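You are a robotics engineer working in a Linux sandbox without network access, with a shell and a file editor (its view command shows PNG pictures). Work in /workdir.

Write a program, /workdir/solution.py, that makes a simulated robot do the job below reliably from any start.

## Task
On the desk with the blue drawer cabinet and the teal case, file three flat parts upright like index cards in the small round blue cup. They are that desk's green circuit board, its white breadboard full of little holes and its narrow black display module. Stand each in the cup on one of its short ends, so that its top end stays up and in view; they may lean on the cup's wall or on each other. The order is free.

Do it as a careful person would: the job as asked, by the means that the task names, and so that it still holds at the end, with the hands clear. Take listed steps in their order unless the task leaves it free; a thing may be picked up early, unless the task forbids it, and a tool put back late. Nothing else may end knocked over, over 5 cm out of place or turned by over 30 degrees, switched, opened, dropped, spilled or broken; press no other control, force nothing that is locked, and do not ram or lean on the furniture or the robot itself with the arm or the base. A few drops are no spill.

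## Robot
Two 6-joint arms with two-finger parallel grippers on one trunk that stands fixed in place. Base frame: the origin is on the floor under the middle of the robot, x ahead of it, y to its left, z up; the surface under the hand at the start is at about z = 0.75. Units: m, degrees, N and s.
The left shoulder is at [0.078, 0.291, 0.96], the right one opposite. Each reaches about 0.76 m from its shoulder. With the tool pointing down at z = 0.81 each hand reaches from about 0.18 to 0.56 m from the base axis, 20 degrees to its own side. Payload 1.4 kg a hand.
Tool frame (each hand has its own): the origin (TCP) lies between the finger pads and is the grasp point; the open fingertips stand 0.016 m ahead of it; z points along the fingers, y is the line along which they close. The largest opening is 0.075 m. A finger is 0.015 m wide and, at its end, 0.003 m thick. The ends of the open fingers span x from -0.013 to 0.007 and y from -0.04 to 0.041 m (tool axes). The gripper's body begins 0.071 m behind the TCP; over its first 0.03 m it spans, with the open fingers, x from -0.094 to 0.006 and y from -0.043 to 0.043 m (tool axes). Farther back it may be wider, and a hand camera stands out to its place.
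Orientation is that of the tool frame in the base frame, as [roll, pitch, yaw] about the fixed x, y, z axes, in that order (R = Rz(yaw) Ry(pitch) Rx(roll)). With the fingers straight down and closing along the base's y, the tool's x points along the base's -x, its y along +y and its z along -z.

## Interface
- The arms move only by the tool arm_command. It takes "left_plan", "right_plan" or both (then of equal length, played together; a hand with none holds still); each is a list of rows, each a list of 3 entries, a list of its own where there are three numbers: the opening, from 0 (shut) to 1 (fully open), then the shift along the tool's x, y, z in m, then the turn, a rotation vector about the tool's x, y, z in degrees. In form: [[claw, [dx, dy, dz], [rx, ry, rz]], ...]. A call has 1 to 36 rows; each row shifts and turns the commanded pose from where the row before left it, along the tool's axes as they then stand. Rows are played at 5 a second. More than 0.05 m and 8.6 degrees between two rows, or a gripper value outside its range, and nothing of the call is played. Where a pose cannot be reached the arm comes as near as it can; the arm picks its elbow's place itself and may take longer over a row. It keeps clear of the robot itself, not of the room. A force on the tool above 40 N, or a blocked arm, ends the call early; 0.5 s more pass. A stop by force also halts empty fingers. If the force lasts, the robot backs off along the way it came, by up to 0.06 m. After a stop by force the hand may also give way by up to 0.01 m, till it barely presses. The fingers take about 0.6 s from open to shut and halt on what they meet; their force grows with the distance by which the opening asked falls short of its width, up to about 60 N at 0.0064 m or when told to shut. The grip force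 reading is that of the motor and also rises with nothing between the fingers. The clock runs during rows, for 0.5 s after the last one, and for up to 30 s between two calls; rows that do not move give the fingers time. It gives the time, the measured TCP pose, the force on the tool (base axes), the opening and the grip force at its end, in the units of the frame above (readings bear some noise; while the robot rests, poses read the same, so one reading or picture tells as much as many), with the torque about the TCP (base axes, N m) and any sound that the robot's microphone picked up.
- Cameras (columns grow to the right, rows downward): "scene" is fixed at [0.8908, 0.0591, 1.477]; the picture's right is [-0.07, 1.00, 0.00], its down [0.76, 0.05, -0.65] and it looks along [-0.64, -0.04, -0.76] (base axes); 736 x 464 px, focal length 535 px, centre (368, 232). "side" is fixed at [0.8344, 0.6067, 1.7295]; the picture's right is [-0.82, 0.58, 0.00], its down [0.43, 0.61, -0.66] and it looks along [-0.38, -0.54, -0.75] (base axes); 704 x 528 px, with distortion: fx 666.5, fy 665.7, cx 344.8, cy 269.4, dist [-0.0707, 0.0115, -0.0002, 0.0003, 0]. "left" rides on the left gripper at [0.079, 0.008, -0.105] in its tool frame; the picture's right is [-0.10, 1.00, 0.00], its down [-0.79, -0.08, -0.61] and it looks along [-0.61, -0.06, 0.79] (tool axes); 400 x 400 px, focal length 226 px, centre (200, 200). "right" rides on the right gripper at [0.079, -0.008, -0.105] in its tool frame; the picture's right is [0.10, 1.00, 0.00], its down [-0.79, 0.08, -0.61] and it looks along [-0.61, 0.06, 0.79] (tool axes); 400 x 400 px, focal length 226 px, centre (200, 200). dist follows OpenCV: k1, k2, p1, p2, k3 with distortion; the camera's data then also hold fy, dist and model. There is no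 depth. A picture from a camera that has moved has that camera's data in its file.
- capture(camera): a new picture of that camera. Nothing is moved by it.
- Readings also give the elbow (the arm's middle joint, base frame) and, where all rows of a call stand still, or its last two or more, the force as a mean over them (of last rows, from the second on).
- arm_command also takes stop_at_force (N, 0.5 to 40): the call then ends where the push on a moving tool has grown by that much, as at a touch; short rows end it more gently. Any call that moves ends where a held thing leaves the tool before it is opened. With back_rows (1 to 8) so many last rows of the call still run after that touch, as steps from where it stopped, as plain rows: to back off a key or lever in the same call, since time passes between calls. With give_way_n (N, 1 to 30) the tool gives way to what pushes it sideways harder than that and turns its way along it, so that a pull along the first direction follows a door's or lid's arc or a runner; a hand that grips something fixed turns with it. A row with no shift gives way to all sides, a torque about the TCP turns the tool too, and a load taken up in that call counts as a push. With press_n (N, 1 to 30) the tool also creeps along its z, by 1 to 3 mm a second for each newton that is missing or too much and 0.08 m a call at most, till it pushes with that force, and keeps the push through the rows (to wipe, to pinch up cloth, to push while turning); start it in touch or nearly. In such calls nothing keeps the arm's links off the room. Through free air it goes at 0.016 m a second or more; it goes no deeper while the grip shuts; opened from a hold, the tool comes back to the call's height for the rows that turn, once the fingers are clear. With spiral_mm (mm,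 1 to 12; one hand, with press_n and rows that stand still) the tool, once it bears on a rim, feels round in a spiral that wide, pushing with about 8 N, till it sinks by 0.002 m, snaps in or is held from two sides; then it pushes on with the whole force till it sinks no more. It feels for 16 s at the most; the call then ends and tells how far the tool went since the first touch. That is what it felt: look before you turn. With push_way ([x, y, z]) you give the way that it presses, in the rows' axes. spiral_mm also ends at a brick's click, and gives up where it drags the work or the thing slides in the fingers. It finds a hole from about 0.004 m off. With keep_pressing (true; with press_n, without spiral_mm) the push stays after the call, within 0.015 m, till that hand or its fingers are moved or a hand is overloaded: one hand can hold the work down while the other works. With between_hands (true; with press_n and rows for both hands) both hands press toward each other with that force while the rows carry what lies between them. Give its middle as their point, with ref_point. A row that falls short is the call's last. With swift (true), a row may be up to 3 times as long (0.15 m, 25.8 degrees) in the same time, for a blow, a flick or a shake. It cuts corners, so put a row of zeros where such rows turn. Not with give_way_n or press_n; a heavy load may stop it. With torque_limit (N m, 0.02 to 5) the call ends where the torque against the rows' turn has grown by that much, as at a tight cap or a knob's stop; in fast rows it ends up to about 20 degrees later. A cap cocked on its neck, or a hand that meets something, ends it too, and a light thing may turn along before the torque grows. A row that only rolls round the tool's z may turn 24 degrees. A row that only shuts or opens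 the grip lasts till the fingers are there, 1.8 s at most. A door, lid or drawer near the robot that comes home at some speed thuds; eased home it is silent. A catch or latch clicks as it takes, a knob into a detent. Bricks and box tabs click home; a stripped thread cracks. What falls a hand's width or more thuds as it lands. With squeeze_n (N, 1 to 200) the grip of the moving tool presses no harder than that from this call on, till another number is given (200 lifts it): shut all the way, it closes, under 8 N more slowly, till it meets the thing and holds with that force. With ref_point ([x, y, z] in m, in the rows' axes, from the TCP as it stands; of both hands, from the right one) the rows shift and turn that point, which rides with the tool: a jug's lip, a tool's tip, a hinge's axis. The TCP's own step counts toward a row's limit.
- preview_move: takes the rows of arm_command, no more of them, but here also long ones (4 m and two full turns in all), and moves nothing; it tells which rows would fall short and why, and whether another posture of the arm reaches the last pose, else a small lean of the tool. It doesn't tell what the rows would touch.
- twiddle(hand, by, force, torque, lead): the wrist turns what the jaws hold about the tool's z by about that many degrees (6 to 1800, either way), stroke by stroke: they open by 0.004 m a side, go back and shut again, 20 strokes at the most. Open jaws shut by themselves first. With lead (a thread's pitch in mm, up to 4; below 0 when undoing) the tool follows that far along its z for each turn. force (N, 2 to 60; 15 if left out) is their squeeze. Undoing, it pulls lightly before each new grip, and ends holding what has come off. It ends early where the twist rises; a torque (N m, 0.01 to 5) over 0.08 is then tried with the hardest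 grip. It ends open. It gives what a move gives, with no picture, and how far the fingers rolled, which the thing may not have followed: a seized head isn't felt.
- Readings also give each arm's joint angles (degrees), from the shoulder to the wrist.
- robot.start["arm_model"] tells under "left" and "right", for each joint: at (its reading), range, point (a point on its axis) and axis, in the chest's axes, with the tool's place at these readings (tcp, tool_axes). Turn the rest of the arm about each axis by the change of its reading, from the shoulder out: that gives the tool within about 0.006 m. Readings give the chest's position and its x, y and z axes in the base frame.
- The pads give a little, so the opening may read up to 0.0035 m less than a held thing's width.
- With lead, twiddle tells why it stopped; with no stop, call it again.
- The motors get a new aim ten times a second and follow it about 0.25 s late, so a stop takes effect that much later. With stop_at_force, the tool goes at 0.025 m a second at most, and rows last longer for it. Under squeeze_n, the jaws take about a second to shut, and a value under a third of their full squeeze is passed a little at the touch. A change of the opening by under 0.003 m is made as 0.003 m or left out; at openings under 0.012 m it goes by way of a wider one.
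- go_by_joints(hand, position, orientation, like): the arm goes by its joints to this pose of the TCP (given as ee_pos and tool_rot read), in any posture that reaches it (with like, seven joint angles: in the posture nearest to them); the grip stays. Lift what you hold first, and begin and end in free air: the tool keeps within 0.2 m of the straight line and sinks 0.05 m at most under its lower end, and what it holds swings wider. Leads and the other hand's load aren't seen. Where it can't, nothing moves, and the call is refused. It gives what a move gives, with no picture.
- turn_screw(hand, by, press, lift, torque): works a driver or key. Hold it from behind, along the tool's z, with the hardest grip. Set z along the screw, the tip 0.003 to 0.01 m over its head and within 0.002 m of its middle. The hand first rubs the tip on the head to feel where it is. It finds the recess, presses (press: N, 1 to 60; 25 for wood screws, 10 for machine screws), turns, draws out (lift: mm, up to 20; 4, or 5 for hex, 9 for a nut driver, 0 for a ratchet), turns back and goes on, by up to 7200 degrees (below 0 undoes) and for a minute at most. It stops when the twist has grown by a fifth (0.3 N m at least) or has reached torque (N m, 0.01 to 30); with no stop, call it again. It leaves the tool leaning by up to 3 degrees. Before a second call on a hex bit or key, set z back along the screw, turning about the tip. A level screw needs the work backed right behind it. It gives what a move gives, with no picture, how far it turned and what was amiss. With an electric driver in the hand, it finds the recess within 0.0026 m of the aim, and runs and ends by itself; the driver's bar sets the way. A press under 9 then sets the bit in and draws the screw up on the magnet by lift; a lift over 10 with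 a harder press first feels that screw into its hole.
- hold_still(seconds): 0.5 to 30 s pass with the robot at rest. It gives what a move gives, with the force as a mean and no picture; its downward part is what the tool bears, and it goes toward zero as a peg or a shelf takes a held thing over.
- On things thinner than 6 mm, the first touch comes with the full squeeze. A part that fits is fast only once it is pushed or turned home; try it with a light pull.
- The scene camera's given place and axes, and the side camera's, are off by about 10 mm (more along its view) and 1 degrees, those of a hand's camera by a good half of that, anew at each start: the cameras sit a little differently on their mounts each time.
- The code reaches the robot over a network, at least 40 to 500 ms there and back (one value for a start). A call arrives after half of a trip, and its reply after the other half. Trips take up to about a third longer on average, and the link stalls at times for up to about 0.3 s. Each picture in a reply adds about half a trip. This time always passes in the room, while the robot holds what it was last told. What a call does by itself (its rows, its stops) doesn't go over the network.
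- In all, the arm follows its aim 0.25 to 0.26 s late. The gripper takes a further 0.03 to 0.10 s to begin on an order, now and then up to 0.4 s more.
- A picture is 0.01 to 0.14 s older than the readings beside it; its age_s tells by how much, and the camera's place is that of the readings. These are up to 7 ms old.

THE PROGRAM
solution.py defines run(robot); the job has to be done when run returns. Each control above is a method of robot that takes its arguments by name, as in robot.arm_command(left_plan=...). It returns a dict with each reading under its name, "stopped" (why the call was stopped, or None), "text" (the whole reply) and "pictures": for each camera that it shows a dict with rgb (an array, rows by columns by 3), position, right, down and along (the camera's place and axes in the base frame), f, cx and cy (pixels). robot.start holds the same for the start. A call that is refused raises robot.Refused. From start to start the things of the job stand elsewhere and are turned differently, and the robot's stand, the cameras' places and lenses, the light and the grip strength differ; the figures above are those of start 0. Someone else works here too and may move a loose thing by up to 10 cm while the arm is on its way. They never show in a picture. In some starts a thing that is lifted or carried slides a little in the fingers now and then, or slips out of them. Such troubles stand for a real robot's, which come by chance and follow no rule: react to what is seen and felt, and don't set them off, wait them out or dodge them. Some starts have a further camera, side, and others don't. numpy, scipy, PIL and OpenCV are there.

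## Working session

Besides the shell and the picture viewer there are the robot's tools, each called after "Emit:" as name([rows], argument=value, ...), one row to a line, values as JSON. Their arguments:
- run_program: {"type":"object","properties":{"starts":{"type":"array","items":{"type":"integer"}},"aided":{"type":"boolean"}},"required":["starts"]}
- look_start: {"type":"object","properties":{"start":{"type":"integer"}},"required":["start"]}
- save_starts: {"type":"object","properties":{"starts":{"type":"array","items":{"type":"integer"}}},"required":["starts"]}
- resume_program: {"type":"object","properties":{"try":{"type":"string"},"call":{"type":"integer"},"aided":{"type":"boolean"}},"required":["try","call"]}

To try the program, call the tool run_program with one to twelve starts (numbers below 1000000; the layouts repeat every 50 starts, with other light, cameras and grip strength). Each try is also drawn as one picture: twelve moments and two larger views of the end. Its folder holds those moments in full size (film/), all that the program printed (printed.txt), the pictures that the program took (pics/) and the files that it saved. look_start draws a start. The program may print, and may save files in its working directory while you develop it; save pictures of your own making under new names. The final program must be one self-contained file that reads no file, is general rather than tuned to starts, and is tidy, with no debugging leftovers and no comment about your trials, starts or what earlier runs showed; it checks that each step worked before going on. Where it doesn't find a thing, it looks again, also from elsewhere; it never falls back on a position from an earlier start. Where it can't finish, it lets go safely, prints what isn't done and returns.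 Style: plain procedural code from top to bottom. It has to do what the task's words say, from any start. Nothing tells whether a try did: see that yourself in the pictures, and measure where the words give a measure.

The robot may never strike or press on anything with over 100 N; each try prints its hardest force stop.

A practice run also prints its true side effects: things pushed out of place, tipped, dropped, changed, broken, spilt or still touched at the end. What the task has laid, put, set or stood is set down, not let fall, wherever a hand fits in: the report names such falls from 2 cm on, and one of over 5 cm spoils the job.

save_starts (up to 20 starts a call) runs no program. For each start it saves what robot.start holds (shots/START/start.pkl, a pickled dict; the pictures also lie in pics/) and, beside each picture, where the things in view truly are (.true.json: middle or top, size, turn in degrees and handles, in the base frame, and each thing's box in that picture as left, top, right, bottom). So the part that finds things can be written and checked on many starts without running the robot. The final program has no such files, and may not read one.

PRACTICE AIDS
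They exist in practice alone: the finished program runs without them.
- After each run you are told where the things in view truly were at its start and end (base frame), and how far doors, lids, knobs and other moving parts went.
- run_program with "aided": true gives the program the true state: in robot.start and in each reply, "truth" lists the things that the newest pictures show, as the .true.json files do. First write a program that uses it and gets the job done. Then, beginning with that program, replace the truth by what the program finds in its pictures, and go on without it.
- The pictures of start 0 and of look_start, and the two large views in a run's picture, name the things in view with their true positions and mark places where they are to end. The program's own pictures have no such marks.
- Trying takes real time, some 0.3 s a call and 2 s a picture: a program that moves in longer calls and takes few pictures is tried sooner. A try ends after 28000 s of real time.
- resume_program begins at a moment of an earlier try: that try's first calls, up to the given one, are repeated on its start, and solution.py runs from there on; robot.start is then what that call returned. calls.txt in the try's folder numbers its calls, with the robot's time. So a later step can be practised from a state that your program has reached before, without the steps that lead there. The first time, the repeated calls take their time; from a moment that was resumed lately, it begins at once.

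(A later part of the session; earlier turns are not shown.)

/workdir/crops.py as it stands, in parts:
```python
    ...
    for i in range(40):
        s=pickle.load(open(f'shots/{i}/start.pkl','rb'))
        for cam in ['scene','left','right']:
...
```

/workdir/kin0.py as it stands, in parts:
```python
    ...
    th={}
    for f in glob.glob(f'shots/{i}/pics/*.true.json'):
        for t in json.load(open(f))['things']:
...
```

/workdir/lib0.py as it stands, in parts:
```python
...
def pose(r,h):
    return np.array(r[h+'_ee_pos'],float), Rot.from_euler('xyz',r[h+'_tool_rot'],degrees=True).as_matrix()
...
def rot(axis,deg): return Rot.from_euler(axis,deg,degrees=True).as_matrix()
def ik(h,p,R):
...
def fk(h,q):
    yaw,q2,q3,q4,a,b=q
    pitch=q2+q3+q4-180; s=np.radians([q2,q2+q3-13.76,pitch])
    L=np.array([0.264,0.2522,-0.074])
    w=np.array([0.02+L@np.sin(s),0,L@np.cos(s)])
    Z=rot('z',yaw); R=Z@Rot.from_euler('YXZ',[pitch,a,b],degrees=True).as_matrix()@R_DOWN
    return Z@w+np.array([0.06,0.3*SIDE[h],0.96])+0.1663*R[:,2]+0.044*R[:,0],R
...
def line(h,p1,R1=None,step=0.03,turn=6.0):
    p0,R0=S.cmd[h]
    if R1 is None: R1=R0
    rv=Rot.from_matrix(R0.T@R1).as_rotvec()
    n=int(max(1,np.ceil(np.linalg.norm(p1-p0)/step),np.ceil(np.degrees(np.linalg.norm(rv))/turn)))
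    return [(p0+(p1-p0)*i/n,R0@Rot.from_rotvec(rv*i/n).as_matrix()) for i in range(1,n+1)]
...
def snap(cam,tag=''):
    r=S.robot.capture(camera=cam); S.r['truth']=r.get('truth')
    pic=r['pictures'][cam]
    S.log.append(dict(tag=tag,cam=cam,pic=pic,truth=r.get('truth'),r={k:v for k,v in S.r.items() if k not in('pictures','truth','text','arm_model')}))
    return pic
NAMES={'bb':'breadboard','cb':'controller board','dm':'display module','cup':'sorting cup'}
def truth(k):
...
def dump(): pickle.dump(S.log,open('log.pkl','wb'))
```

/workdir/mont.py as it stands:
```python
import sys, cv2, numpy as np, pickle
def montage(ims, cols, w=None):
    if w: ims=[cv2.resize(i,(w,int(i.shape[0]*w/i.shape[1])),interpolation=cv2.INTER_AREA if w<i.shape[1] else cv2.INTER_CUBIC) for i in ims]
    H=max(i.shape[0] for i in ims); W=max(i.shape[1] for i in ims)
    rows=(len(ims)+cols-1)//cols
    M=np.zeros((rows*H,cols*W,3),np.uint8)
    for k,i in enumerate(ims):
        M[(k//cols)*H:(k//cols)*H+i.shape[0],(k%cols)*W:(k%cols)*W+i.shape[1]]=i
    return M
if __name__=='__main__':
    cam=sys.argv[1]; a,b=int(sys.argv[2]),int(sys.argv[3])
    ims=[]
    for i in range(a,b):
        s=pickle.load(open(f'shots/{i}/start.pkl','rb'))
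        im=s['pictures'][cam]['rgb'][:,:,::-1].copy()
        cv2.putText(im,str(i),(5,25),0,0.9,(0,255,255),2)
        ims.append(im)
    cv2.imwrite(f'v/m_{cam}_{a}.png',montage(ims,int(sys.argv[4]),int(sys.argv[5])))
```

View /workdir/v/a.png

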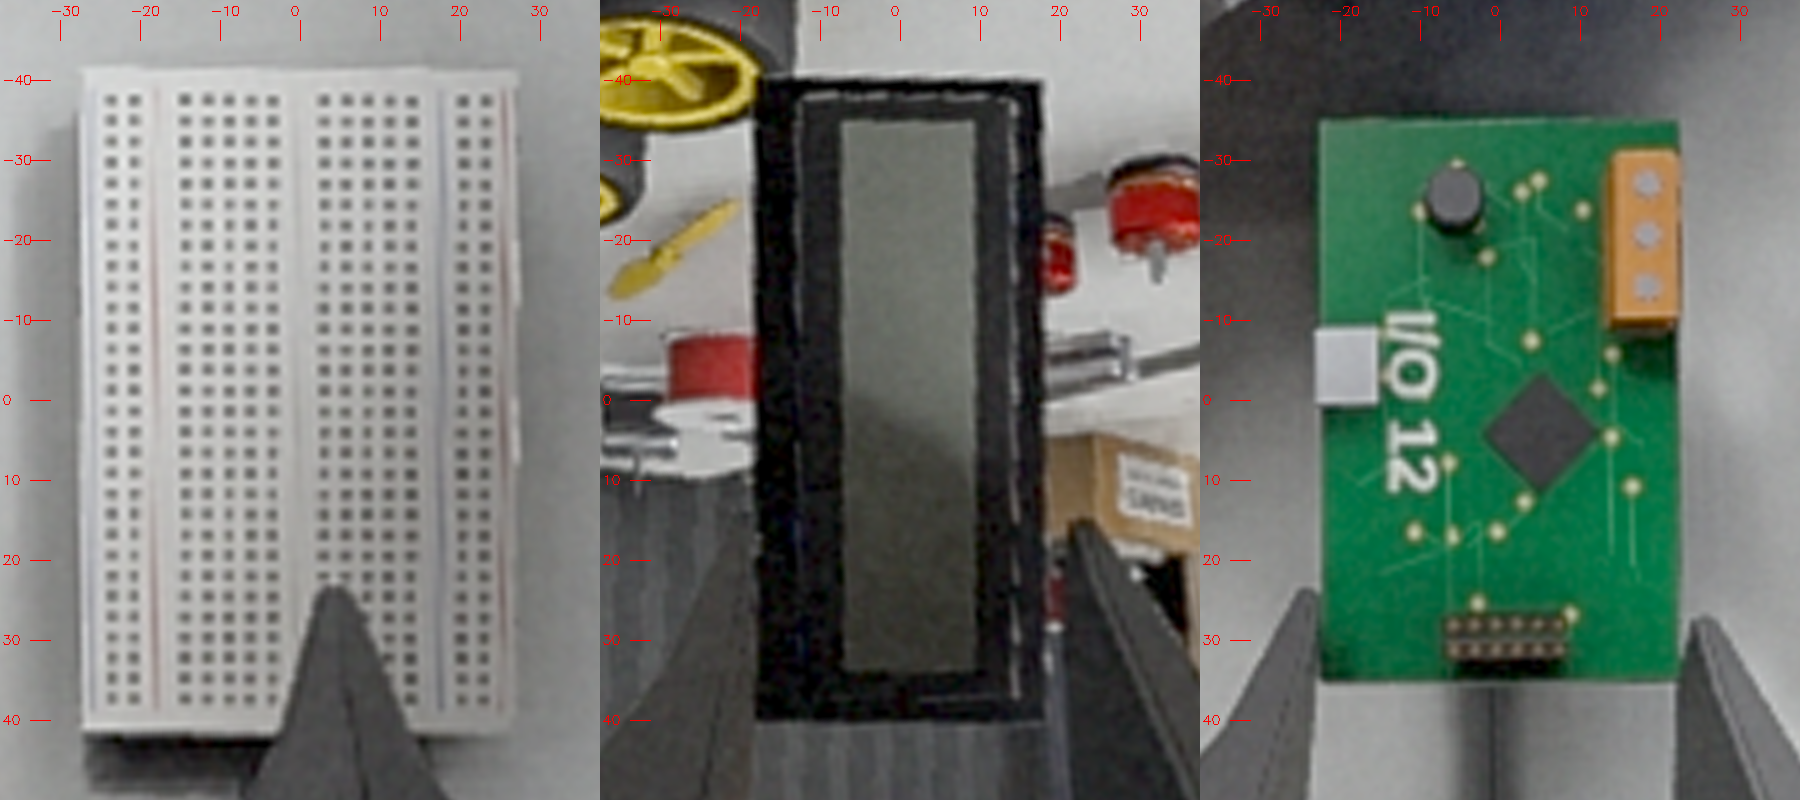

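```bash
cd /workdir; cat > vis.py <<'E'
import cv2
import numpy as np
from scipy.ndimage import gaussian_filter1d
from scipy.spatial.transform import Rotation

DESK = 0.75
UP = np.array([0.0, 0.0, 1.0])
BRIGHT = np.array([1.0, 1.0, 1.0]) / 3
GREEN = np.array([-0.5, 1.0, -0.5])
BLUE = np.array([-0.5, -0.5, 1.0])


def turn(axis, degrees):
    return Rotation.from_euler(axis, degrees, degrees=True).as_matrix()


def heading_of(v):
    return float(np.degrees(np.arctan2(v[1], v[0])))


def rectangle(length, width, z, y=0.0):
    x, w = length / 2, width / 2
    return np.array([[x, y + w, z], [-x, y + w, z], [-x, y - w, z], [x, y - w, z]])


def circle(radius, z, n=48):
    a = np.linspace(0, 2 * np.pi, n, endpoint=False)
    return np.column_stack([radius * np.cos(a), radius * np.sin(a), np.full(n, z)])


# "outlines": convex point sets, each with the colour that is stronger inside than outside.
HOLES = [rectangle(0.0774, w, 0.009, y) for w, y in
         [(0.0054, -0.0219), (0.0136, -0.00865), (0.0136, 0.00865), (0.0054, 0.0219)]]
SHAPES = {
    "breadboard": dict(
        size=(0.083, 0.0545, 0.009), face=0.009, colour=BRIGHT, blur=0.0012, faint=0.02, margin=0.0, wash=0.006,
        outlines=[(rectangle(0.083, 0.0545, 0.009), BRIGHT)] + [(h, -BRIGHT) for h in HOLES]),
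    "display": dict(
        size=(0.080, 0.036, 0.010), face=0.006, colour=BRIGHT, blur=0.0006, faint=0.15, margin=0.008, wash=0.02,
        outlines=[(np.vstack([rectangle(0.080, 0.036, 0.0008), rectangle(0.0715, 0.026, 0.010)]), -BRIGHT),
                  (rectangle(0.065, 0.016, 0.010), BRIGHT)]),
    "circuit board": dict(
        size=(0.070, 0.045, 0.010), face=0.002, colour=GREEN, blur=0.0006, faint=0.05, margin=0.010, wash=0.05,
        outlines=[(rectangle(0.070, 0.045, 0.0012), GREEN)]),
    "cup": dict(
        size=(0.079, 0.079, 0.060), blur=0.0006,
        outlines=[(np.vstack([circle(0.0392, 0.060), circle(0.0365, 0.0)]), BLUE)]),
}


def make_view(picture):
    return dict(rgb=picture["rgb"].astype(np.float32), at=np.array(picture["position"], float),
                axes=np.array([picture["right"], picture["down"], picture["along"]], float),
                focal=np.array([picture["f"], picture.get("fy", picture["f"])]),
                centre=np.array([picture["cx"], picture["cy"]]) - 0.5, dist=picture.get("dist"))


def project(view, points):
    """Pixel places of base-frame points; far outside the picture for points behind the camera."""
    c = (points - view["at"]) @ view["axes"].T
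    xy = np.where(c[..., 2:] > 0.01, c[..., :2] / np.maximum(c[..., 2:], 0.01), 9.0)
    if view["dist"] is not None:
        r2 = np.minimum((xy ** 2).sum(-1, keepdims=True), 1.0)
        xy = xy * (1 + view["dist"][0] * r2 + view["dist"][1] * r2 ** 2)
    return xy * view["focal"] + view["centre"]


def sample(image, px):
    return cv2.remap(image, px.astype(np.float32), None, cv2.INTER_LINEAR, borderMode=cv2.BORDER_REPLICATE)


def visible(view, px):
    height, width = view["rgb"].shape[:2]
    ok = (px > 1).all(-1) & (px < [width - 2, height - 2]).all(-1)
    if "hidden" in view:
        ok &= ~view["hidden"][np.clip(px[..., 1], 0, height - 1).astype(int), np.clip(px[..., 0], 0, width - 1).astype(int)]
    return ok


def outline_points(view, outlines, place, spacing=0.004):
    """Points along the outlines as this view sees them: place in the thing's frame, direction, colour."""
    points, directions, colours = [], [], []
    for corners, colour in outlines:
        px = project(view, corners @ place[1].T + place[0])
        ring = corners[cv2.convexHull(px.astype(np.float32), returnPoints=False)[:, 0]]
        for a, b in zip(ring, np.roll(ring, -1, axis=0)):
            length = np.linalg.norm(b - a)
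            n = int(round(length / spacing))
            for s in (np.arange(n) + 0.5) / max(n, 1):
                points.append(a + (b - a) * s)
                directions.append((b - a) / length)
                colours.append(colour)
    return np.array(points), np.array(directions), np.array(colours)


def find_edges(view, points, directions, colours, blur, reach):
    """Look across each outline point for the colour step. Gives its pixel, normal and contrast."""
    px = project(view, points)
    along = project(view, points + 0.001 * directions) - px
    normal = np.column_stack([-along[:, 1], along[:, 0]])
    normal /= np.linalg.norm(normal, axis=1, keepdims=True) + 1e-9
    scale = view["focal"][0] / np.linalg.norm(points.mean(0) - view["at"])
    sigma = max(0.8, blur * scale)
    reach = max(1.5, reach * scale)
    steps = np.arange(-np.ceil(2 * reach + 6 * sigma), np.ceil(2 * reach + 6 * sigma) + 1) / 2
    strip = np.mean([sample(view["rgb"], (px + k * along)[:, None] + steps[None, :, None] * normal[:, None])
                     for k in (-1.7, -0.85, 0, 0.85, 1.7)], axis=0)
    rise = gaussian_filter1d((strip * colours[:, None]).sum(-1), 2 * sigma, axis=1, order=1) * 5 * sigma
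    rise /= gaussian_filter1d(strip.mean(-1), 8 * sigma, axis=1) + 15
    peak = (rise >= np.roll(rise, 1, 1)) & (rise > np.roll(rise, -1, 1)) & (np.abs(steps) <= reach)
    best = np.clip(np.argmax(np.where(peak, rise * (1 - 0.5 * (steps / reach) ** 2), -9), 1), 1, len(steps) - 2)
    i = np.arange(len(px))
    before, top, after = rise[i, best - 1], rise[i, best], rise[i, best + 1]
    shift = steps[best] + np.clip(0.25 * (after - before) / np.maximum(2 * top - before - after, 1e-6), -0.25, 0.25)
    seen = visible(view, px + 2 * sigma * normal) & visible(view, px - 2 * sigma * normal)
    return px + shift[:, None] * normal, normal, np.where(peak[i, best] & seen, np.maximum(top, 0), 0), seen


def fit_place(view, shape, guess, spread, reaches=(0.006, 0.004, 0.002, 0.001, 0.001)):
    """Fit a shape's place (position, rotation) to the picture's edges.

    spread: how far the guess may be off, as x, y, z in m and turns about them in degrees.
    Gives the place and the share of the visible outline that the picture bears out."""
    weight = 1 / (np.array(spread, float) * [1, 1, 1, *[np.pi / 180] * 3]) ** 2
    p, R = guess
    for reach in reaches:
        local, directions, colours = outline_points(view, shape["outlines"], (p, R))
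        edge, normal, contrast, seen = find_edges(view, local @ R.T + p, directions @ R.T, colours, shape["blur"], reach)
        if (contrast > 0).sum() < 8:
            return guess, 0.0
        trust = np.minimum(contrast / np.percentile(contrast[contrast > 0], 50), 1) ** 2
        scale = view["focal"][0] / np.linalg.norm(p - view["at"])
        for slack in np.linspace(max(0.5, 0.7 * reach * scale), max(0.4, 0.15 * reach * scale), 4):
            arms = local @ R.T
            px = project(view, arms + p)
            miss = ((edge - px) * normal).sum(1)
            moves = list(np.eye(3)) + [np.cross(axis, arms) for axis in np.eye(3)]
            J = np.column_stack([((project(view, arms + p + 1e-4 * m) - px) * normal).sum(1) for m in moves]) / 1e-4
            w = trust / (1 + (miss / slack) ** 2) ** 2 / max(0.5, slack) ** 2
            off = np.concatenate([p - guess[0], Rotation.from_matrix(R @ guess[1].T).as_rotvec()])
            step = np.linalg.solve(J.T @ (J * w[:, None]) + np.diag(weight), J.T @ (w * miss) - weight * off)
            p, R = p + step[:3], Rotation.from_rotvec(step[3:]).as_matrix() @ R
    good = (np.abs(miss) < 1.0) & (contrast > 0.02) & (trust > 0.1)
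    view["last"] = (local, edge, miss, trust, good, normal)
    return (p, R), float(good.sum() / max(seen.sum(), 0.5 * len(seen)))


def desk_grid(centre, half, cell, z):
    xs, ys = [np.arange(c - h, c + h, cell) for c, h in zip(centre, half)]
    return np.stack(np.broadcast_arrays(xs[:, None], ys[None, :], z), -1)


def pattern(shape, yaw, cell):
    """What a part looks like from above at this yaw, and the window in which that holds."""
    length, width, _ = shape["size"]
    n = int(np.hypot(length / 2 + shape["margin"], width / 2 + shape["margin"]) / cell) + 1
    xy = np.stack(np.meshgrid(*[np.arange(-n, n + 1) * cell] * 2, indexing="ij"), -1) @ turn("z", yaw)[:2, :2]
    image = np.zeros(xy.shape[:2], np.float32)
    for corners, colour in shape["outlines"]:
        low, high = corners[:, :2].min(0), corners[:, :2].max(0)
        inside = np.clip(np.minimum(xy - low, high - xy).min(-1) / (1.5 * cell) + 0.5, 0, 1)
        image += inside * np.sign(colour @ shape["colour"])
    window = (np.abs(xy) < np.array([length, width]) / 2 + shape["margin"] - 0.0005).all(-1).astype(np.float32)
    image = (image - (image * window).sum() / window.sum()) * window
    return image / np.sqrt((image ** 2).sum() * window.sum()), window / window.sum()


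def match_part(view, name, centre, half, yaws, count=3, cell=0.0015):
    """The places on the desk that look most like this part: (likeness, position, yaw), best first."""
    shape = SHAPES[name]
    grid = desk_grid(centre, half, cell, DESK + shape["face"])
    px = project(view, grid)
    seen = visible(view, px).astype(np.float32)
    image = (np.log(sample(cv2.GaussianBlur(view["rgb"], (0, 0), 0.7), px) + 15) @ shape["colour"]).astype(np.float32)
    wash = shape["wash"] / cell
    image = (image - cv2.GaussianBlur(image * seen, (0, 0), wash) / (cv2.GaussianBlur(seen, (0, 0), wash) + 1e-6)) * seen
    best, best_yaw = np.zeros_like(image), np.zeros_like(image)
    for yaw in yaws:
        kernel, window = pattern(shape, yaw, cell)
        spread = cv2.filter2D(image ** 2, -1, window) - cv2.filter2D(image, -1, window) ** 2
        likeness = cv2.filter2D(image, -1, kernel) / np.sqrt(np.maximum(spread, 0) + shape["faint"] ** 2)
        best_yaw[likeness > best] = yaw
        best = np.maximum(best, likeness)
    best *= seen
    found = []
    for _ in range(count):
        i = np.unravel_index(np.argmax(best), best.shape)
        found.append((float(best[i]), np.array([*grid[i][:2], DESK]), float(best_yaw[i])))
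        best[np.linalg.norm(grid - grid[i], axis=-1) < 0.03] = 0
    return found
E
cat > ev1.py <<'E'
from vis import *
import pickle, json, glob, sys, time
N={'breadboard':'breadboard','display':'display module','circuit board':'controller board','cup':'sorting cup'}
def truths(i):
    th={}
    for f in glob.glob(f'shots/{i}/pics/*.true.json'):
        for t in json.load(open(f))['things']:
            c=t.get('centre',t.get('top'))
            if t['name']=='controller board' and c[1]<-0.3: continue
            th[t['name'].replace('spare','sorting')]=(np.array(c),t.get('yaw'))
    return {k:th[v] for k,v in N.items()}
if __name__=='__main__':
  cam=sys.argv[1]
  for i in range(int(sys.argv[2]),int(sys.argv[3])):
    s=pickle.load(open(f'shots/{i}/start.pkl','rb')); v=make_view(s['pictures'][cam]); T=truths(i); out=f'{i:2d}'; t0=time.time()
    for name in ['breadboard','display','circuit board']:
        c=match_part(v,name,(0.5,-0.05),(0.35,0.4),np.arange(0,180,5 if name=='breadboard' else 10),count=4)
        g=[];b=[]
        for sc,p,yaw in c:
            (p2,R2),sup=fit_place(v,SHAPES[name],(p,turn('z',yaw)),(.01,.01,.003,1,1,10))
            (g if np.linalg.norm(p[:2]-T[name][0][:2])<0.035 else b).append((sc,sup,np.linalg.norm(p2[:2]-T[name][0][:2])*1000))
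        out+=' | '+('%.2f %.2f e%2.0f'%g[0] if g else '     MISS    ')+' / %.2f %.2f'%max(b,key=lambda x:x[0]*x[1])[:2]
    print(out,'%.1fs'%(time.time()-t0))
E
export OMP_NUM_THREADS=1; python3 ev1.py scene 0 20 > o1.txt & python3 ev1.py scene 20 40 > o2.txt; wait; cat o1.txt o2.txt
```

```text
 0 | 0.58 0.96 e27 / 0.56 0.38 | 0.79 0.99 e21 / 0.43 0.45 | 0.75 0.84 e23 / 0.54 0.52 2.6s
 1 | 0.67 0.98 e 6 / 0.48 0.39 | 0.63 0.97 e 7 / 0.39 0.46 | 0.75 0.81 e 6 / 0.48 0.50 2.5s
 2 | 0.63 0.86 e16 / 0.45 0.48 | 0.80 0.85 e20 / 0.52 0.46 | 0.75 0.81 e15 / 0.55 0.52 2.6s
 3 |      MISS     / 0.56 0.39 | 0.62 0.96 e17 / 0.43 0.47 | 0.74 0.86 e16 / 0.46 0.43 2.6s
 4 | 0.55 0.73 e15 / 0.48 0.29 | 0.64 1.00 e12 / 0.45 0.61 | 0.72 0.83 e14 / 0.52 0.50 2.5s
 5 | 0.58 0.97 e 8 / 0.45 0.40 | 0.80 1.00 e 8 / 0.45 0.45 | 0.76 0.66 e 9 / 0.56 0.44 2.4s
 6 | 0.55 1.00 e10 / 0.43 0.29 | 0.66 1.00 e 9 / 0.48 0.58 | 0.77 0.84 e10 / 0.64 0.60 2.3s
 7 |      MISS     / 0.40 0.34 | 0.67 0.92 e30 / 0.43 0.62 | 0.74 0.52 e29 / 0.63 0.31 2.4s
 8 | 0.50 0.74 e30 / 0.44 0.34 |      MISS     / 0.36 0.46 |      MISS     / 0.75 0.46 2.5s
 9 | 0.52 0.91 e11 / 0.45 0.26 | 0.78 0.98 e 8 / 0.47 0.42 | 0.75 0.41 e10 / 0.51 0.50 2.5s
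10 | 0.50 0.72 e 6 / 0.48 0.32 | 0.65 0.85 e 5 / 0.44 0.50 | 0.69 0.71 e 3 / 0.53 0.66 2.5s
11 | 0.61 0.80 e21 / 0.44 0.33 | 0.80 1.00 e20 / 0.46 0.48 | 0.71 0.76 e23 / 0.51 0.45 2.5s
12 | 0.71 0.94 e20 / 0.42 0.35 | 0.75 0.92 e17 / 0.41 0.42 | 0.78 0.69 e13 / 0.68 0.52 2.5s
13 | 0.53 0.79 e 3 / 0.55 0.37 | 0.75 1.00 e 1 / 0.44 0.46 | 0.65 0.84 e 2 / 0.64 0.45 2.5s
14 | 0.62 0.85 e15 / 0.44 0.43 | 0.69 0.92 e15 / 0.46 0.56 | 0.60 0.74 e19 / 0.67 0.34 2.5s
15 | 0.59 0.98 e27 / 0.45 0.22 | 0.70 1.00 e26 / 0.42 0.48 | 0.75 0.67 e25 / 0.55 0.48 2.4s
16 | 0.55 1.00 e11 / 0.53 0.34 | 0.81 1.00 e13 / 0.49 0.54 | 0.77 0.81 e13 / 0.66 0.60 2.4s
17 | 0.71 0.82 e 5 / 0.38 0.34 | 0.52 0.93 e 2 / 0.40 0.48 | 0.75 0.83 e 7 / 0.61 0.45 2.4s
18 | 0.50 0.95 e26 / 0.44 0.38 | 0.77 1.00 e24 / 0.45 0.38 | 0.77 0.81 e23 / 0.47 0.34 2.4s
19 | 0.61 0.87 e10 / 0.44 0.33 | 0.75 0.95 e13 / 0.40 0.44 | 0.76 0.69 e11 / 0.54 0.57 2.4s
20 |      MISS     / 0.53 0.40 | 0.65 0.88 e 8 / 0.43 0.46 | 0.77 0.86 e 7 / 0.60 0.48 2.6s
21 | 0.51 0.68 e23 / 0.39 0.36 | 0.73 0.92 e26 / 0.44 0.51 | 0.76 0.47 e25 / 0.64 0.33 2.6s
22 | 0.47 0.73 e19 / 0.39 0.37 | 0.65 0.87 e18 / 0.43 0.44 | 0.75 0.81 e11 / 0.65 0.50 2.6s
23 |      MISS     / 0.44 0.40 | 0.43 0.71 e27 / 0.37 0.56 |      MISS     / 0.56 0.53 2.6s
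24 |      MISS     / 0.52 0.41 | 0.64 0.55 e 6 / 0.49 0.51 | 0.70 0.45 e 6 / 0.47 0.36 2.5s
25 | 0.58 0.86 e27 / 0.46 0.39 | 0.72 1.00 e24 / 0.44 0.45 | 0.76 0.84 e26 / 0.62 0.38 2.4s
26 |      MISS     / 0.63 0.86 | 0.74 0.94 e28 / 0.38 0.58 | 0.74 0.79 e36 / 0.53 0.43 2.4s
27 | 0.49 1.00 e 9 / 0.43 0.38 | 0.66 0.96 e 9 / 0.47 0.32 | 0.76 0.67 e 9 / 0.62 0.53 2.4s
28 | 0.53 0.92 e17 / 0.46 0.39 | 0.54 0.83 e16 / 0.41 0.37 | 0.65 0.88 e20 / 0.50 0.45 2.5s
29 |      MISS     / 0.47 0.88 | 0.52 0.98 e34 / 0.42 0.39 | 0.76 0.69 e37 / 0.51 0.41 2.5s
30 | 0.57 0.85 e16 / 0.48 0.30 | 0.61 0.95 e19 / 0.44 0.50 | 0.75 0.79 e17 / 0.60 0.47 2.5s
31 | 0.46 0.82 e18 / 0.47 0.18 | 0.54 0.89 e17 / 0.42 0.52 | 0.67 0.86 e18 / 0.68 0.38 2.5s
32 | 0.45 0.95 e10 / 0.50 0.24 | 0.78 0.94 e 8 / 0.46 0.42 | 0.72 0.69 e 7 / 0.48 0.40 2.5s
33 |      MISS     / 0.45 0.27 | 0.57 0.89 e21 / 0.42 0.47 |      MISS     / 0.57 0.47 2.5s
34 | 0.73 0.88 e29 / 0.49 0.37 | 0.63 0.86 e23 / 0.56 0.47 | 0.77 0.81 e11 / 0.55 0.52 2.5s
35 | 0.56 1.00 e28 / 0.50 0.39 | 0.80 0.99 e25 / 0.42 0.45 | 0.78 0.81 e23 / 0.52 0.50 2.4s
36 | 0.60 0.91 e 9 / 0.43 0.43 | 0.74 1.00 e10 / 0.39 0.45 | 0.62 0.86 e10 / 0.57 0.40 2.4s
37 | 0.47 0.90 e12 / 0.48 0.44 | 0.64 0.94 e 8 / 0.41 0.51 | 0.78 0.78 e 9 / 0.78 0.53 2.4s
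38 | 0.58 0.82 e12 / 0.46 0.44 | 0.70 0.97 e10 / 0.45 0.48 |      MISS     / 0.54 0.53 2.4s
39 | 0.49 0.97 e16 / 0.51 0.31 | 0.75 1.00 e14 / 0.46 0.61 | 0.75 0.79 e13 / 0.57 0.47 2.4s
```

```bash
cd /workdir; cat > ev2.py <<'E'
from vis import *
import pickle, sys, glob
from lib0 import ik, pose
from mont import montage
np.set_printoptions(precision=1,suppress=True,linewidth=170)
K={'bb':('breadboard','breadboard'),'dm':('display','display module'),'cb':('circuit board','controller board')}
def draw(v,p,k=4,half=60):
    local,edge,miss,trust,good,normal=v['last']; c=project(v,p).astype(int); x0,y0=np.clip(c-half,0,np.array(v['rgb'].shape[1::-1])-2*half)
    im=cv2.resize((255*(v['rgb'][y0:y0+2*half,x0:x0+2*half,::-1]/255)**0.7).astype(np.uint8),None,fx=k,fy=k,interpolation=cv2.INTER_CUBIC)
    for e,g,m,n in zip(edge,good,miss,normal):
        q=((e-m*n-[x0,y0]+0.5)*k-0.5).round().astype(int); cv2.circle(im,tuple(map(int,q)),1,(0,255,255) if g else (0,0,255),-1)
    return im
if __name__=='__main__':
  ims=[]; obs=[]
  for f in sys.argv[1:]:
    print(f)
    for e in pickle.load(open(f+'/log.pkl','rb')):
        if e['tag'][:2] not in K or e['tag'][3:] not in('hover','low','down'): continue
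        name,tn=K[e['tag'][:2]]; v=make_view(e['pic'])
        t=[t for t in e['truth'] if t['name']==tn and t['centre'][1]>-0.3][0]; c=np.array(t['centre']); c[2]=DESK
        sc,p,yaw=match_part(v,name,c[:2],(0.1,0.1),t['yaw']+np.arange(-10,11,5),count=1)[0]
        (p2,R2),sup=fit_place(v,SHAPES[name],(p,turn('z',yaw)),(.02,.02,.015,4,4,10))
        w=Rotation.from_matrix(R2@turn('z',-t['yaw'])).as_rotvec(degrees=True)
        print(e['tag'].ljust(8),'%.2f %.2f'%(sc,sup),'dp',(p2-c)*1000,'rot',w,'q',ik('right',*pose(e['r'],'right')).round())
        ims.append(draw(v,p2,2.5)); obs.append((f,name,e['r'],e['pic']['position'],v['axes'],p2,R2,c,t['yaw'],sup))
  pickle.dump(obs,open('obs.pkl','wb'))
  cv2.imwrite('v/a.png',montage(ims[::3][:24],6))
E
python3 ev2.py runs/005_start2 runs/005_start13 runs/005_start16 runs/005_start27 runs/004_start8 > o1.txt; head -38 o1.txt
```

```text
runs/005_start2
bb hover 0.46 0.94 dp [ 5.6 -7.7  6.1] rot [-3.5 -0.3  1.7] q [ 57.  16. 120.  40. -20. 104.]
bb low   0.40 0.37 dp [ -0.8 -29.8   4. ] rot [ 5.9 -3.5  2.1] q [ 57.  22. 123.  29. -20. 104.]
bb hover 0.37 0.88 dp [-10.    4.2  -4.1] rot [-1.8  0.8  1.3] q [ 49.  15. 117.  38. -27. -66.]
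bb low   0.31 0.87 dp [-9.4  5.7 -4.5] rot [-1.2  1.   1.5] q [ 49.  19. 121.  28. -27. -66.]
bb hover 0.46 0.93 dp [-13.1   5.2   4.9] rot [-0.8 -0.3  1.8] q [ 28.  34.  86.  60.  -0. -48.]
bb low   0.41 0.88 dp [-11.4   5.5   4.3] rot [-0.7  0.1  1.8] q [ 28.  37.  90.  52.  -0. -48.]
dm hover 0.77 0.94 dp [-11.3  -0.1 -10.4] rot [-1.3  2.4  2. ] q [ 20.  18. 113.  19.  -0.  -1.]
dm low   0.71 0.92 dp [-10.    1.7  -9.8] rot [-1.2  2.4  2. ] q [ 20.  23. 118.   9.  -0.  -1.]
dm hover 0.76 0.92 dp [-10.8   1.2  -9.6] rot [-1.2  2.2  2.1] q [ 20.  19. 114.  18.  -0.  -1.]
dm low   0.71 0.92 dp [-10.    1.3  -9.7] rot [-1.3  2.3  1.9] q [ 20.  23. 117.   9.  -0.  -1.]
dm hover 0.76 0.92 dp [-10.4   0.5  -9.6] rot [-1.   2.1  2. ] q [ 20.  19. 113.  18.  -0.  -1.]
dm low   0.71 0.92 dp [-10.2   1.1  -9.6] rot [-1.2  2.5  2. ] q [ 20.  23. 117.   9.  -0.  -1.]
cb hover 0.74 0.79 dp [-8.9 -2.2 -7. ] rot [-1.   1.9  1.9] q [ 56.  20. 110.  22. -13. -23.]
cb low   0.72 0.76 dp [-8.4 -1.  -6.1] rot [-1.   2.2  2. ] q [ 56.  25. 114.  13. -13. -23.]
cb hover 0.75 0.83 dp [-13.8  -5.6   3.9] rot [-0.9  3.8  2. ] q [ 49.  65.  30.  85.  -0. -19.]
cb low   0.75 0.83 dp [-12.   -4.2   6.3] rot [-1.2  4.1  1.9] q [ 49.  65.  42.  74.  -0. -19.]
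cb hover 0.76 0.81 dp [-12.3  -1.4  -2.7] rot [-0.5  2.6  2.4] q [ 52.  33.  89.  45.  -6. -22.]
cb low   0.76 0.79 dp [-11.3  -1.   -2.2] rot [-0.7  2.5  2.3] q [ 53.  35.  94.  36.  -6. -22.]
runs/005_start13
bb hover 0.42 0.87 dp [-10.6  11.7  -0.5] rot [ 2.9 -0.4 -3.4] q [ 57.  22. 107.  58.  -7.  46.]
bb low   0.45 0.87 dp [-11.3   9.6  -0.5] rot [ 2.7 -0.9 -3.3] q [ 57.  27. 111.  48.  -7.  46.]
bb hover 0.45 0.87 dp [-11.6  11.6  -2. ] rot [ 3.1 -0.5 -3.3] q [ 60.  29. 100.  65. -13.  42.]
bb low   0.37 0.87 dp [-12.4   9.6  -2. ] rot [ 2.4 -1.5 -3.2] q [ 60.  34. 103.  57. -13.  42.]
bb hover 0.34 0.45 dp [-17.4  12.    7.5] rot [-4.2 -1.2 -2.3] q [ 23.   1. 132.  42.  29.  79.]
bb low   0.42 0.70 dp [-0.7  7.2  7.2] rot [ 4.1  0.  -3.4] q [ 24.   7. 137.  30.  29.  79.]
dm hover 0.83 1.00 dp [-2.6  8.  -2.9] rot [ 4.8  1.  -3.7] q [ 33.  15. 114.  51.   0. 114.]
dm low   0.77 0.97 dp [-3.8  6.1 -2.4] rot [ 4.3  0.4 -3.7] q [ 33.  20. 119.  41.   0. 114.]
dm hover 0.89 0.98 dp [ 2.7  3.7 -2.5] rot [-1.3 -0.8 -4.3] q [  9.  47.  70.  78.  13. -39.]
dm low   0.88 1.00 dp [ 1.9  3.4 -1.8] rot [-0.3 -1.1 -4.1] q [  9.  51.  74.  70.  13. -39.]
dm hover 0.89 0.96 dp [ 5.6  7.9 -2.3] rot [-0.  -2.8 -3.9] q [ 14.  32.  90.  58.   1. -47.]
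dm low   0.88 1.00 dp [ 3.9  6.7 -1.4] rot [ 1.  -2.6 -3.7] q [ 14.  34.  96.  49.   1. -47.]
cb hover 0.74 0.79 dp [-3.1 13.  -4.1] rot [ 1.2  0.4 -3.7] q [ 39.  48.  67.  77.  14. -45.]
cb low   0.74 0.81 dp [-3.4 11.4 -1.3] rot [ 2.4  1.  -3.6] q [ 39.  52.  71.  70.  15. -45.]
cb hover 0.74 0.83 dp [-12.   14.5  -3.3] rot [ 2.6  1.2 -3.2] q [ 72.  20. 114.  43. -19. 100.]
cb low   0.75 0.81 dp [-12.2  12.8  -3.4] rot [ 2.8  0.3 -3. ] q [ 72.  22. 116.  38. -19. 100.]
cb hover 0.74 0.81 dp [-1.9 13.  -5.7] rot [-0.3  0.8 -3.8] q [ 39.  47.  64.  82.  14. -45.]
cb low   0.74 0.81 dp [-2.8 11.9 -2.5] rot [ 1.6  0.7 -3.8] q [ 39.  50.  70.  74.  14. -45.]
```

View /workdir/v/a.png

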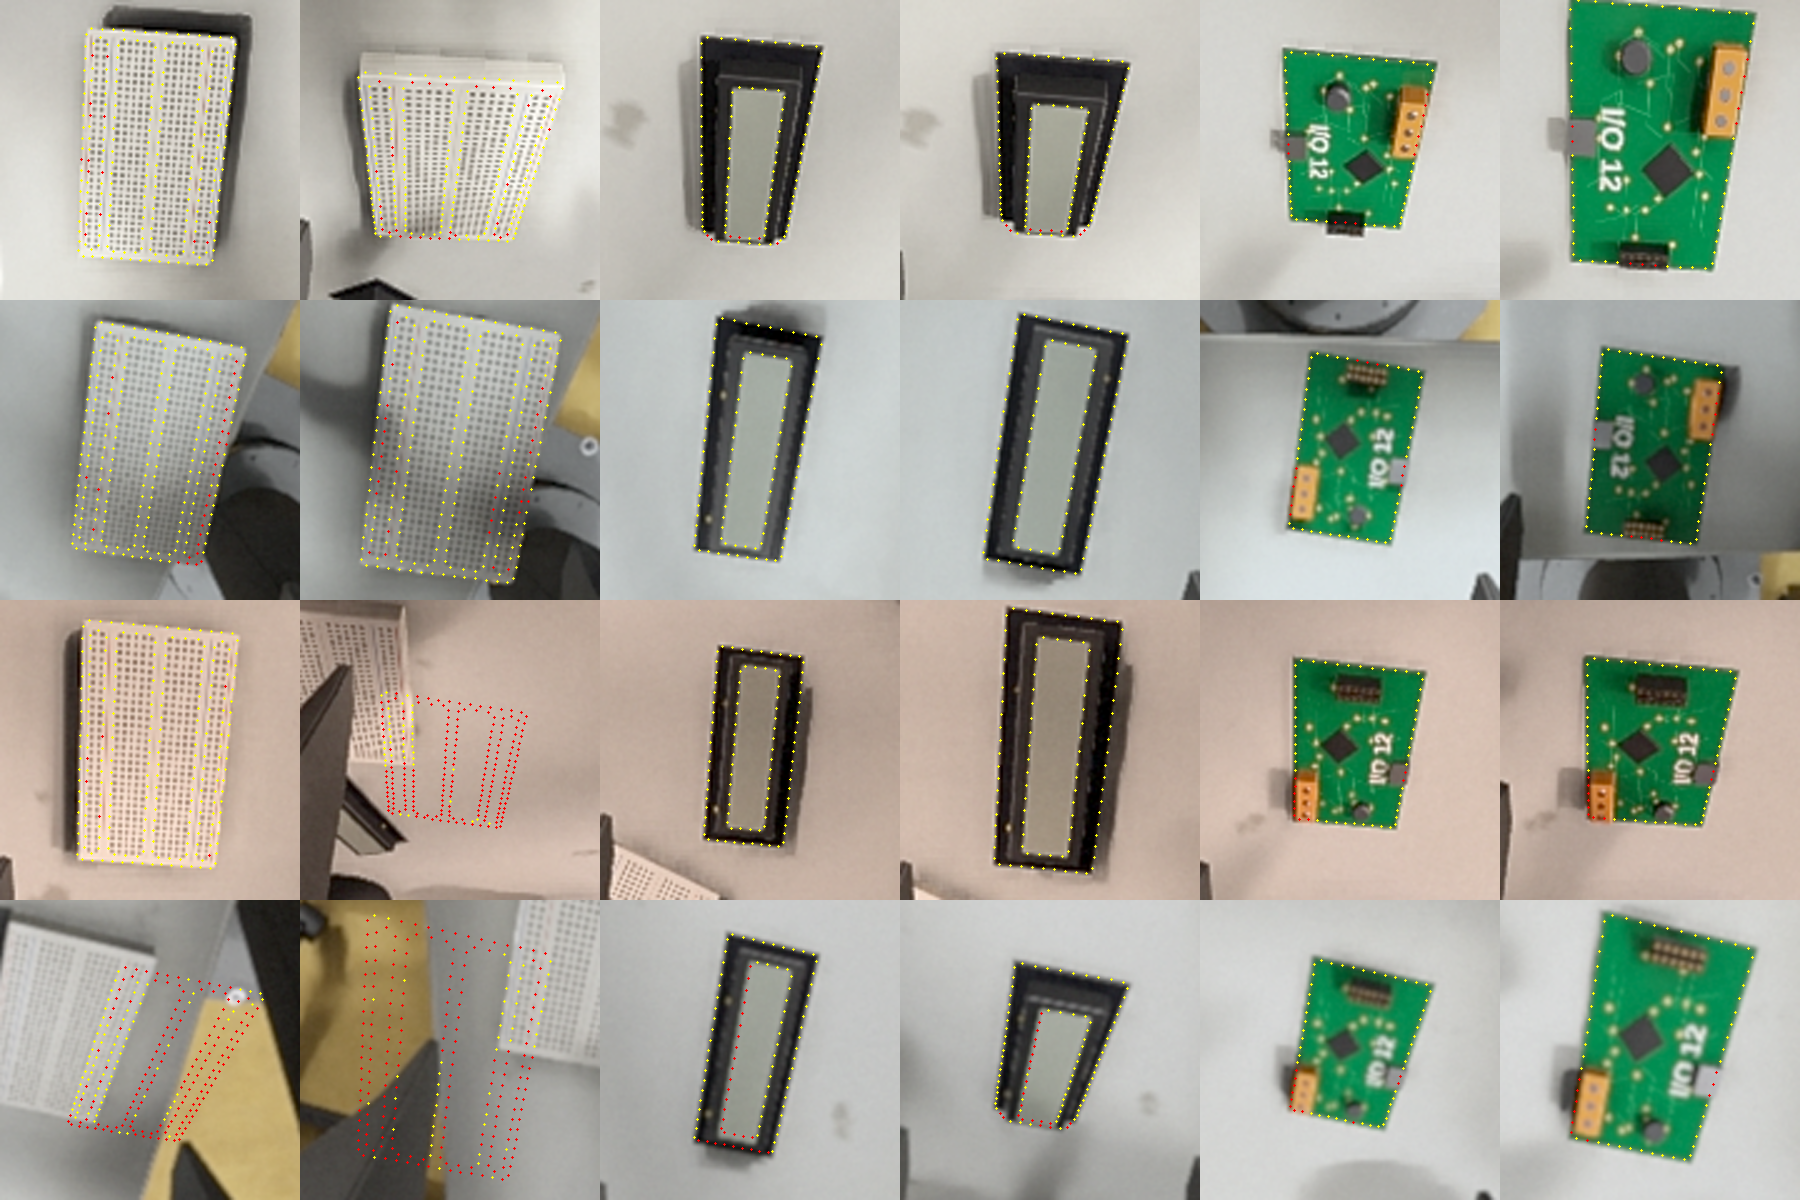

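```bash
cd /workdir; cat > ev3.py <<'E'
import pickle, numpy as np
from lib0 import *
from scipy.optimize import least_squares
np.set_printoptions(precision=1,suppress=True,linewidth=170)
obs=pickle.load(open('obs.pkl','rb'))
def frames(q):
    yaw,q2,q3,q4,a,b=q
    pitch=q2+q3+q4-180; s=np.radians([q2,q2+q3-13.76,pitch]); 
    return np.sin(s),pitch,a
for run in sorted(set(o[0] for o in obs)):
    O=[o for o in obs if o[0]==run and o[-1]>0.7]
    def res(x,prior=True,mode=1):
        out=[]
        for f,name,r,cp,ax,p2,R2,c,yaw,sup in O:
            p,R=pose(r,'right'); q=ik('right',p,R)
            po=R.T@(p2-p); Ro=R.T@R2   # object in tool frame (nominal mount)
            cam=R.T@(np.array(cp)-p)
            dR=Rot.from_rotvec(x[9:12],degrees=True).as_matrix()
            po=cam+x[6:9]/1000+dR@(po-cam); Ro=dR@Ro
            s,pitch,a=frames(q)
            t4=-s[2]; t3=s[1]*1.0+0.3*t4; t2=s[0]*1.3+t3
            dq=x[:6]+mode*np.array([0,x[12]*t2,x[13]*t3,x[14]*t4,x[15]*np.sin(np.radians(a)),0])
            pt,Rt=fk('right',q+dq)
            k=['breadboard','display','circuit board'].index(name)
            out+=list((pt+Rt@po-c)*1000)+list(Rot.from_matrix(Rt@Ro@rot('z',-yaw)).as_rotvec(degrees=True)*1.5)
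        if prior: out+=list(x/np.array([3]*6+[6]*3+[.7]*3+[3]*4))
        return np.array(out)
    for mode in (0,1):
        s=least_squares(res,np.zeros(16),kwargs=dict(mode=mode),loss='soft_l1')
        r=res(s.x,False,mode).reshape(-1,6)/[1,1,1,1.5,1.5,1.5]
        print(run,len(O),'before',res(np.zeros(16),False).reshape(-1,6).std(0)/[1,1,1,1.5,1.5,1.5],'rms',np.sqrt((r**2).mean(0)),'x',s.x)
E
python3 ev3.py
```

```text
runs/004_start8 6 before [4.3 1.6 4.7 0.5 0.9 0.3] rms [0.6 0.4 1.4 0.5 0.8 0.2] x [-2.1 -0.1 -0.3  2.4  1.3 -1.   1.8 -3.7  0.2  0.3  0.   0.1  0.   0.   0.   0. ]
runs/004_start8 6 before [4.3 1.6 4.7 0.5 0.9 0.3] rms [0.5 0.4 1.3 0.5 0.8 0.2] x [-2.1 -1.3 -0.5  2.3  1.4 -1.   2.3 -4.  -0.6  0.4 -0.   0.1  0.7  0.3  1.4  0.2]
runs/005_start13 16 before [6.1 3.3 1.3 1.7 1.2 0.4] rms [1.8 4.4 1.9 1.4 1.  0.3] x [-1.  -0.2 -1.   1.9 -1.2  4.5 -1.9  1.3  2.7 -0.1  0.8 -0.2  0.   0.   0.   0. ]
runs/005_start13 16 before [6.1 3.3 1.3 1.7 1.2 0.4] rms [0.5 4.4 1.7 1.3 0.8 0.3] x [-0.9 -0.6  0.3  4.3 -1.4  4.3 -3.   0.6 10.9  0.   1.  -0.1 -0.1 -3.   4.5 -0.6]
runs/005_start16 13 before [1.1 6.6 4.6 0.8 0.5 0.5] rms [0.7 1.2 2.2 1.  0.5 0.2] x [-0.8 -0.8  1.8 -1.9  2.4  0.9 -4.4  3.4 -5.3  0.3 -0.4 -0.1  0.   0.   0.   0. ]
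runs/005_start16 13 before [1.1 6.6 4.6 0.8 0.5 0.5] rms [0.7 0.5 1.5 1.1 0.8 0.2] x [-1.  -2.7  3.4 -0.7  2.4  1.1 -5.6  5.2  5.4  0.2 -0.7 -0.2  0.3 -1.8  3.   0.8]
runs/005_start2 17 before [4.1 3.7 6.1 0.6 1.2 0.2] rms [1.2 0.8 2.7 0.7 1.  0.3] x [-0.2 -0.8  1.7 -2.2  0.  -1.5 -5.6 -1.6 -0.2  0.8 -1.1  0.1  0.   0.   0.   0. ]
runs/005_start2 17 before [4.1 3.7 6.1 0.6 1.2 0.2] rms [0.9 0.4 1.5 0.6 1.1 0.3] x [-0.6 -5.   2.7 -2.3  0.6 -1.2 -6.9  0.7  5.9  1.2 -0.9  0.   1.6  0.   1.1 -1.1]
runs/005_start27 12 before [7.2 3.7 2.  1.7 0.8 0.6] rms [0.8 0.8 2.1 1.1 0.9 0.5] x [  0.8  -1.1   1.6  -1.8  -0.9   5.   -0.8  -4.9 -16.3  -0.6   0.2  -0.    0.    0.    0.    0. ]
runs/005_start27 12 before [7.2 3.7 2.  1.7 0.8 0.6] rms [0.7 0.6 1.9 1.1 0.9 0.5] x [  0.8  -1.7   0.4  -0.8  -0.7   4.9   0.6  -5.8 -13.4  -0.4  -0.1  -0.    0.5  -0.1   3.3   0. ]
```

```bash
cd /workdir; cat > t3.py <<'E'
from vis import *
import pickle
from lib0 import pose
from mont import montage
# align the finger regions of all start pictures by an affine map and average them
out=[]
for h in ['left','right']:
    G=[]
    for i in range(40):
        s=pickle.load(open(f'shots/{i}/start.pkl','rb')); g=np.log(s['pictures'][h]['rgb'].mean(2)+10).astype(np.float32); G.append(g)
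    p,R=pose(s,h); pic=s['pictures'][h]; print(h,R.T@(np.array(pic['position'])-p),[R.T@np.array(pic[k]) for k in('right','down','along')])
    mask=np.zeros((400,400),np.uint8); mask[150:300,20:390]=1
    ref=np.median(G,0).astype(np.float32)
    for it in range(3):
        A=[];Ws=[]
        for g in G:
            best=None
            for sc in np.arange(0.86,1.15,0.01):
                t=cv2.resize(ref[160:290,60:350],None,fx=sc,fy=sc); m=cv2.matchTemplate(g[120:340],t,cv2.TM_CCOEFF_NORMED); _,v,_,loc=cv2.minMaxLoc(m)
                if best is None or v>best[0]: best=(v,sc,loc)
            v,sc,loc=best
            W=np.float32([[sc,0,loc[0]-60*sc+(sc-1)/2],[0,sc,loc[1]+120-160*sc+(sc-1)/2]])
            if v>0.72: Ws.append(W); A.append(g)
        M=np.mean([np.vstack([W,[0,0,1]]) for W in Ws],0)
        A=[cv2.warpAffine(g,(np.vstack([W,[0,0,1]])@np.linalg.inv(M))[:2],(400,400),flags=cv2.INTER_LINEAR|cv2.WARP_INVERSE_MAP,borderMode=cv2.BORDER_REPLICATE) for g,W in zip(A,Ws)]
        ref=np.median(A,0).astype(np.float32)
    print(len(A),'scale sd',np.std([W[0,0] for W in Ws]),'shift sd',np.std([W@[200,175,1] for W in Ws],0))
    np.save(f'ref_{h}.npy',ref)
    im=np.clip((ref-3)/2.4*255,0,255).astype(np.uint8)[150:330]
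    im=cv2.cvtColor(cv2.resize(im,None,fx=4,fy=4,interpolation=cv2.INTER_CUBIC),cv2.COLOR_GRAY2BGR)
    for x in range(0,400,20): cv2.putText(im,str(x),(x*4-8,12),0,0.4,(0,0,255)); cv2.line(im,(x*4+2,15),(x*4+2,720),(0,0,255)) if x%40==0 else 0
    for y in range(160,330,20): cv2.putText(im,str(y),(0,(y-150)*4),0,0.4,(0,0,255)); cv2.line(im,(0,(y-150)*4+2),(1600,(y-150)*4+2),(0,0,255))
    out.append(im)
cv2.imwrite('v/a.png',montage(out,1))
E
python3 t3.py
```

```text
left [ 0.0786  0.0081 -0.1052] [array([-0.0956,  0.9954, -0.0002]), array([-0.7864, -0.0757, -0.613 ]), array([-0.6101, -0.0585,  0.7902])]
24 scale sd 0.04949572 shift sd [7.2414 8.1338]
right [ 0.0789 -0.008  -0.105 ] [array([0.0988, 0.995 , 0.0001]), array([-0.7863,  0.0781, -0.6128]), array([-0.6098,  0.0605,  0.7903])]
36 scale sd 0.07251383 shift sd [5.6254 7.9977]
```

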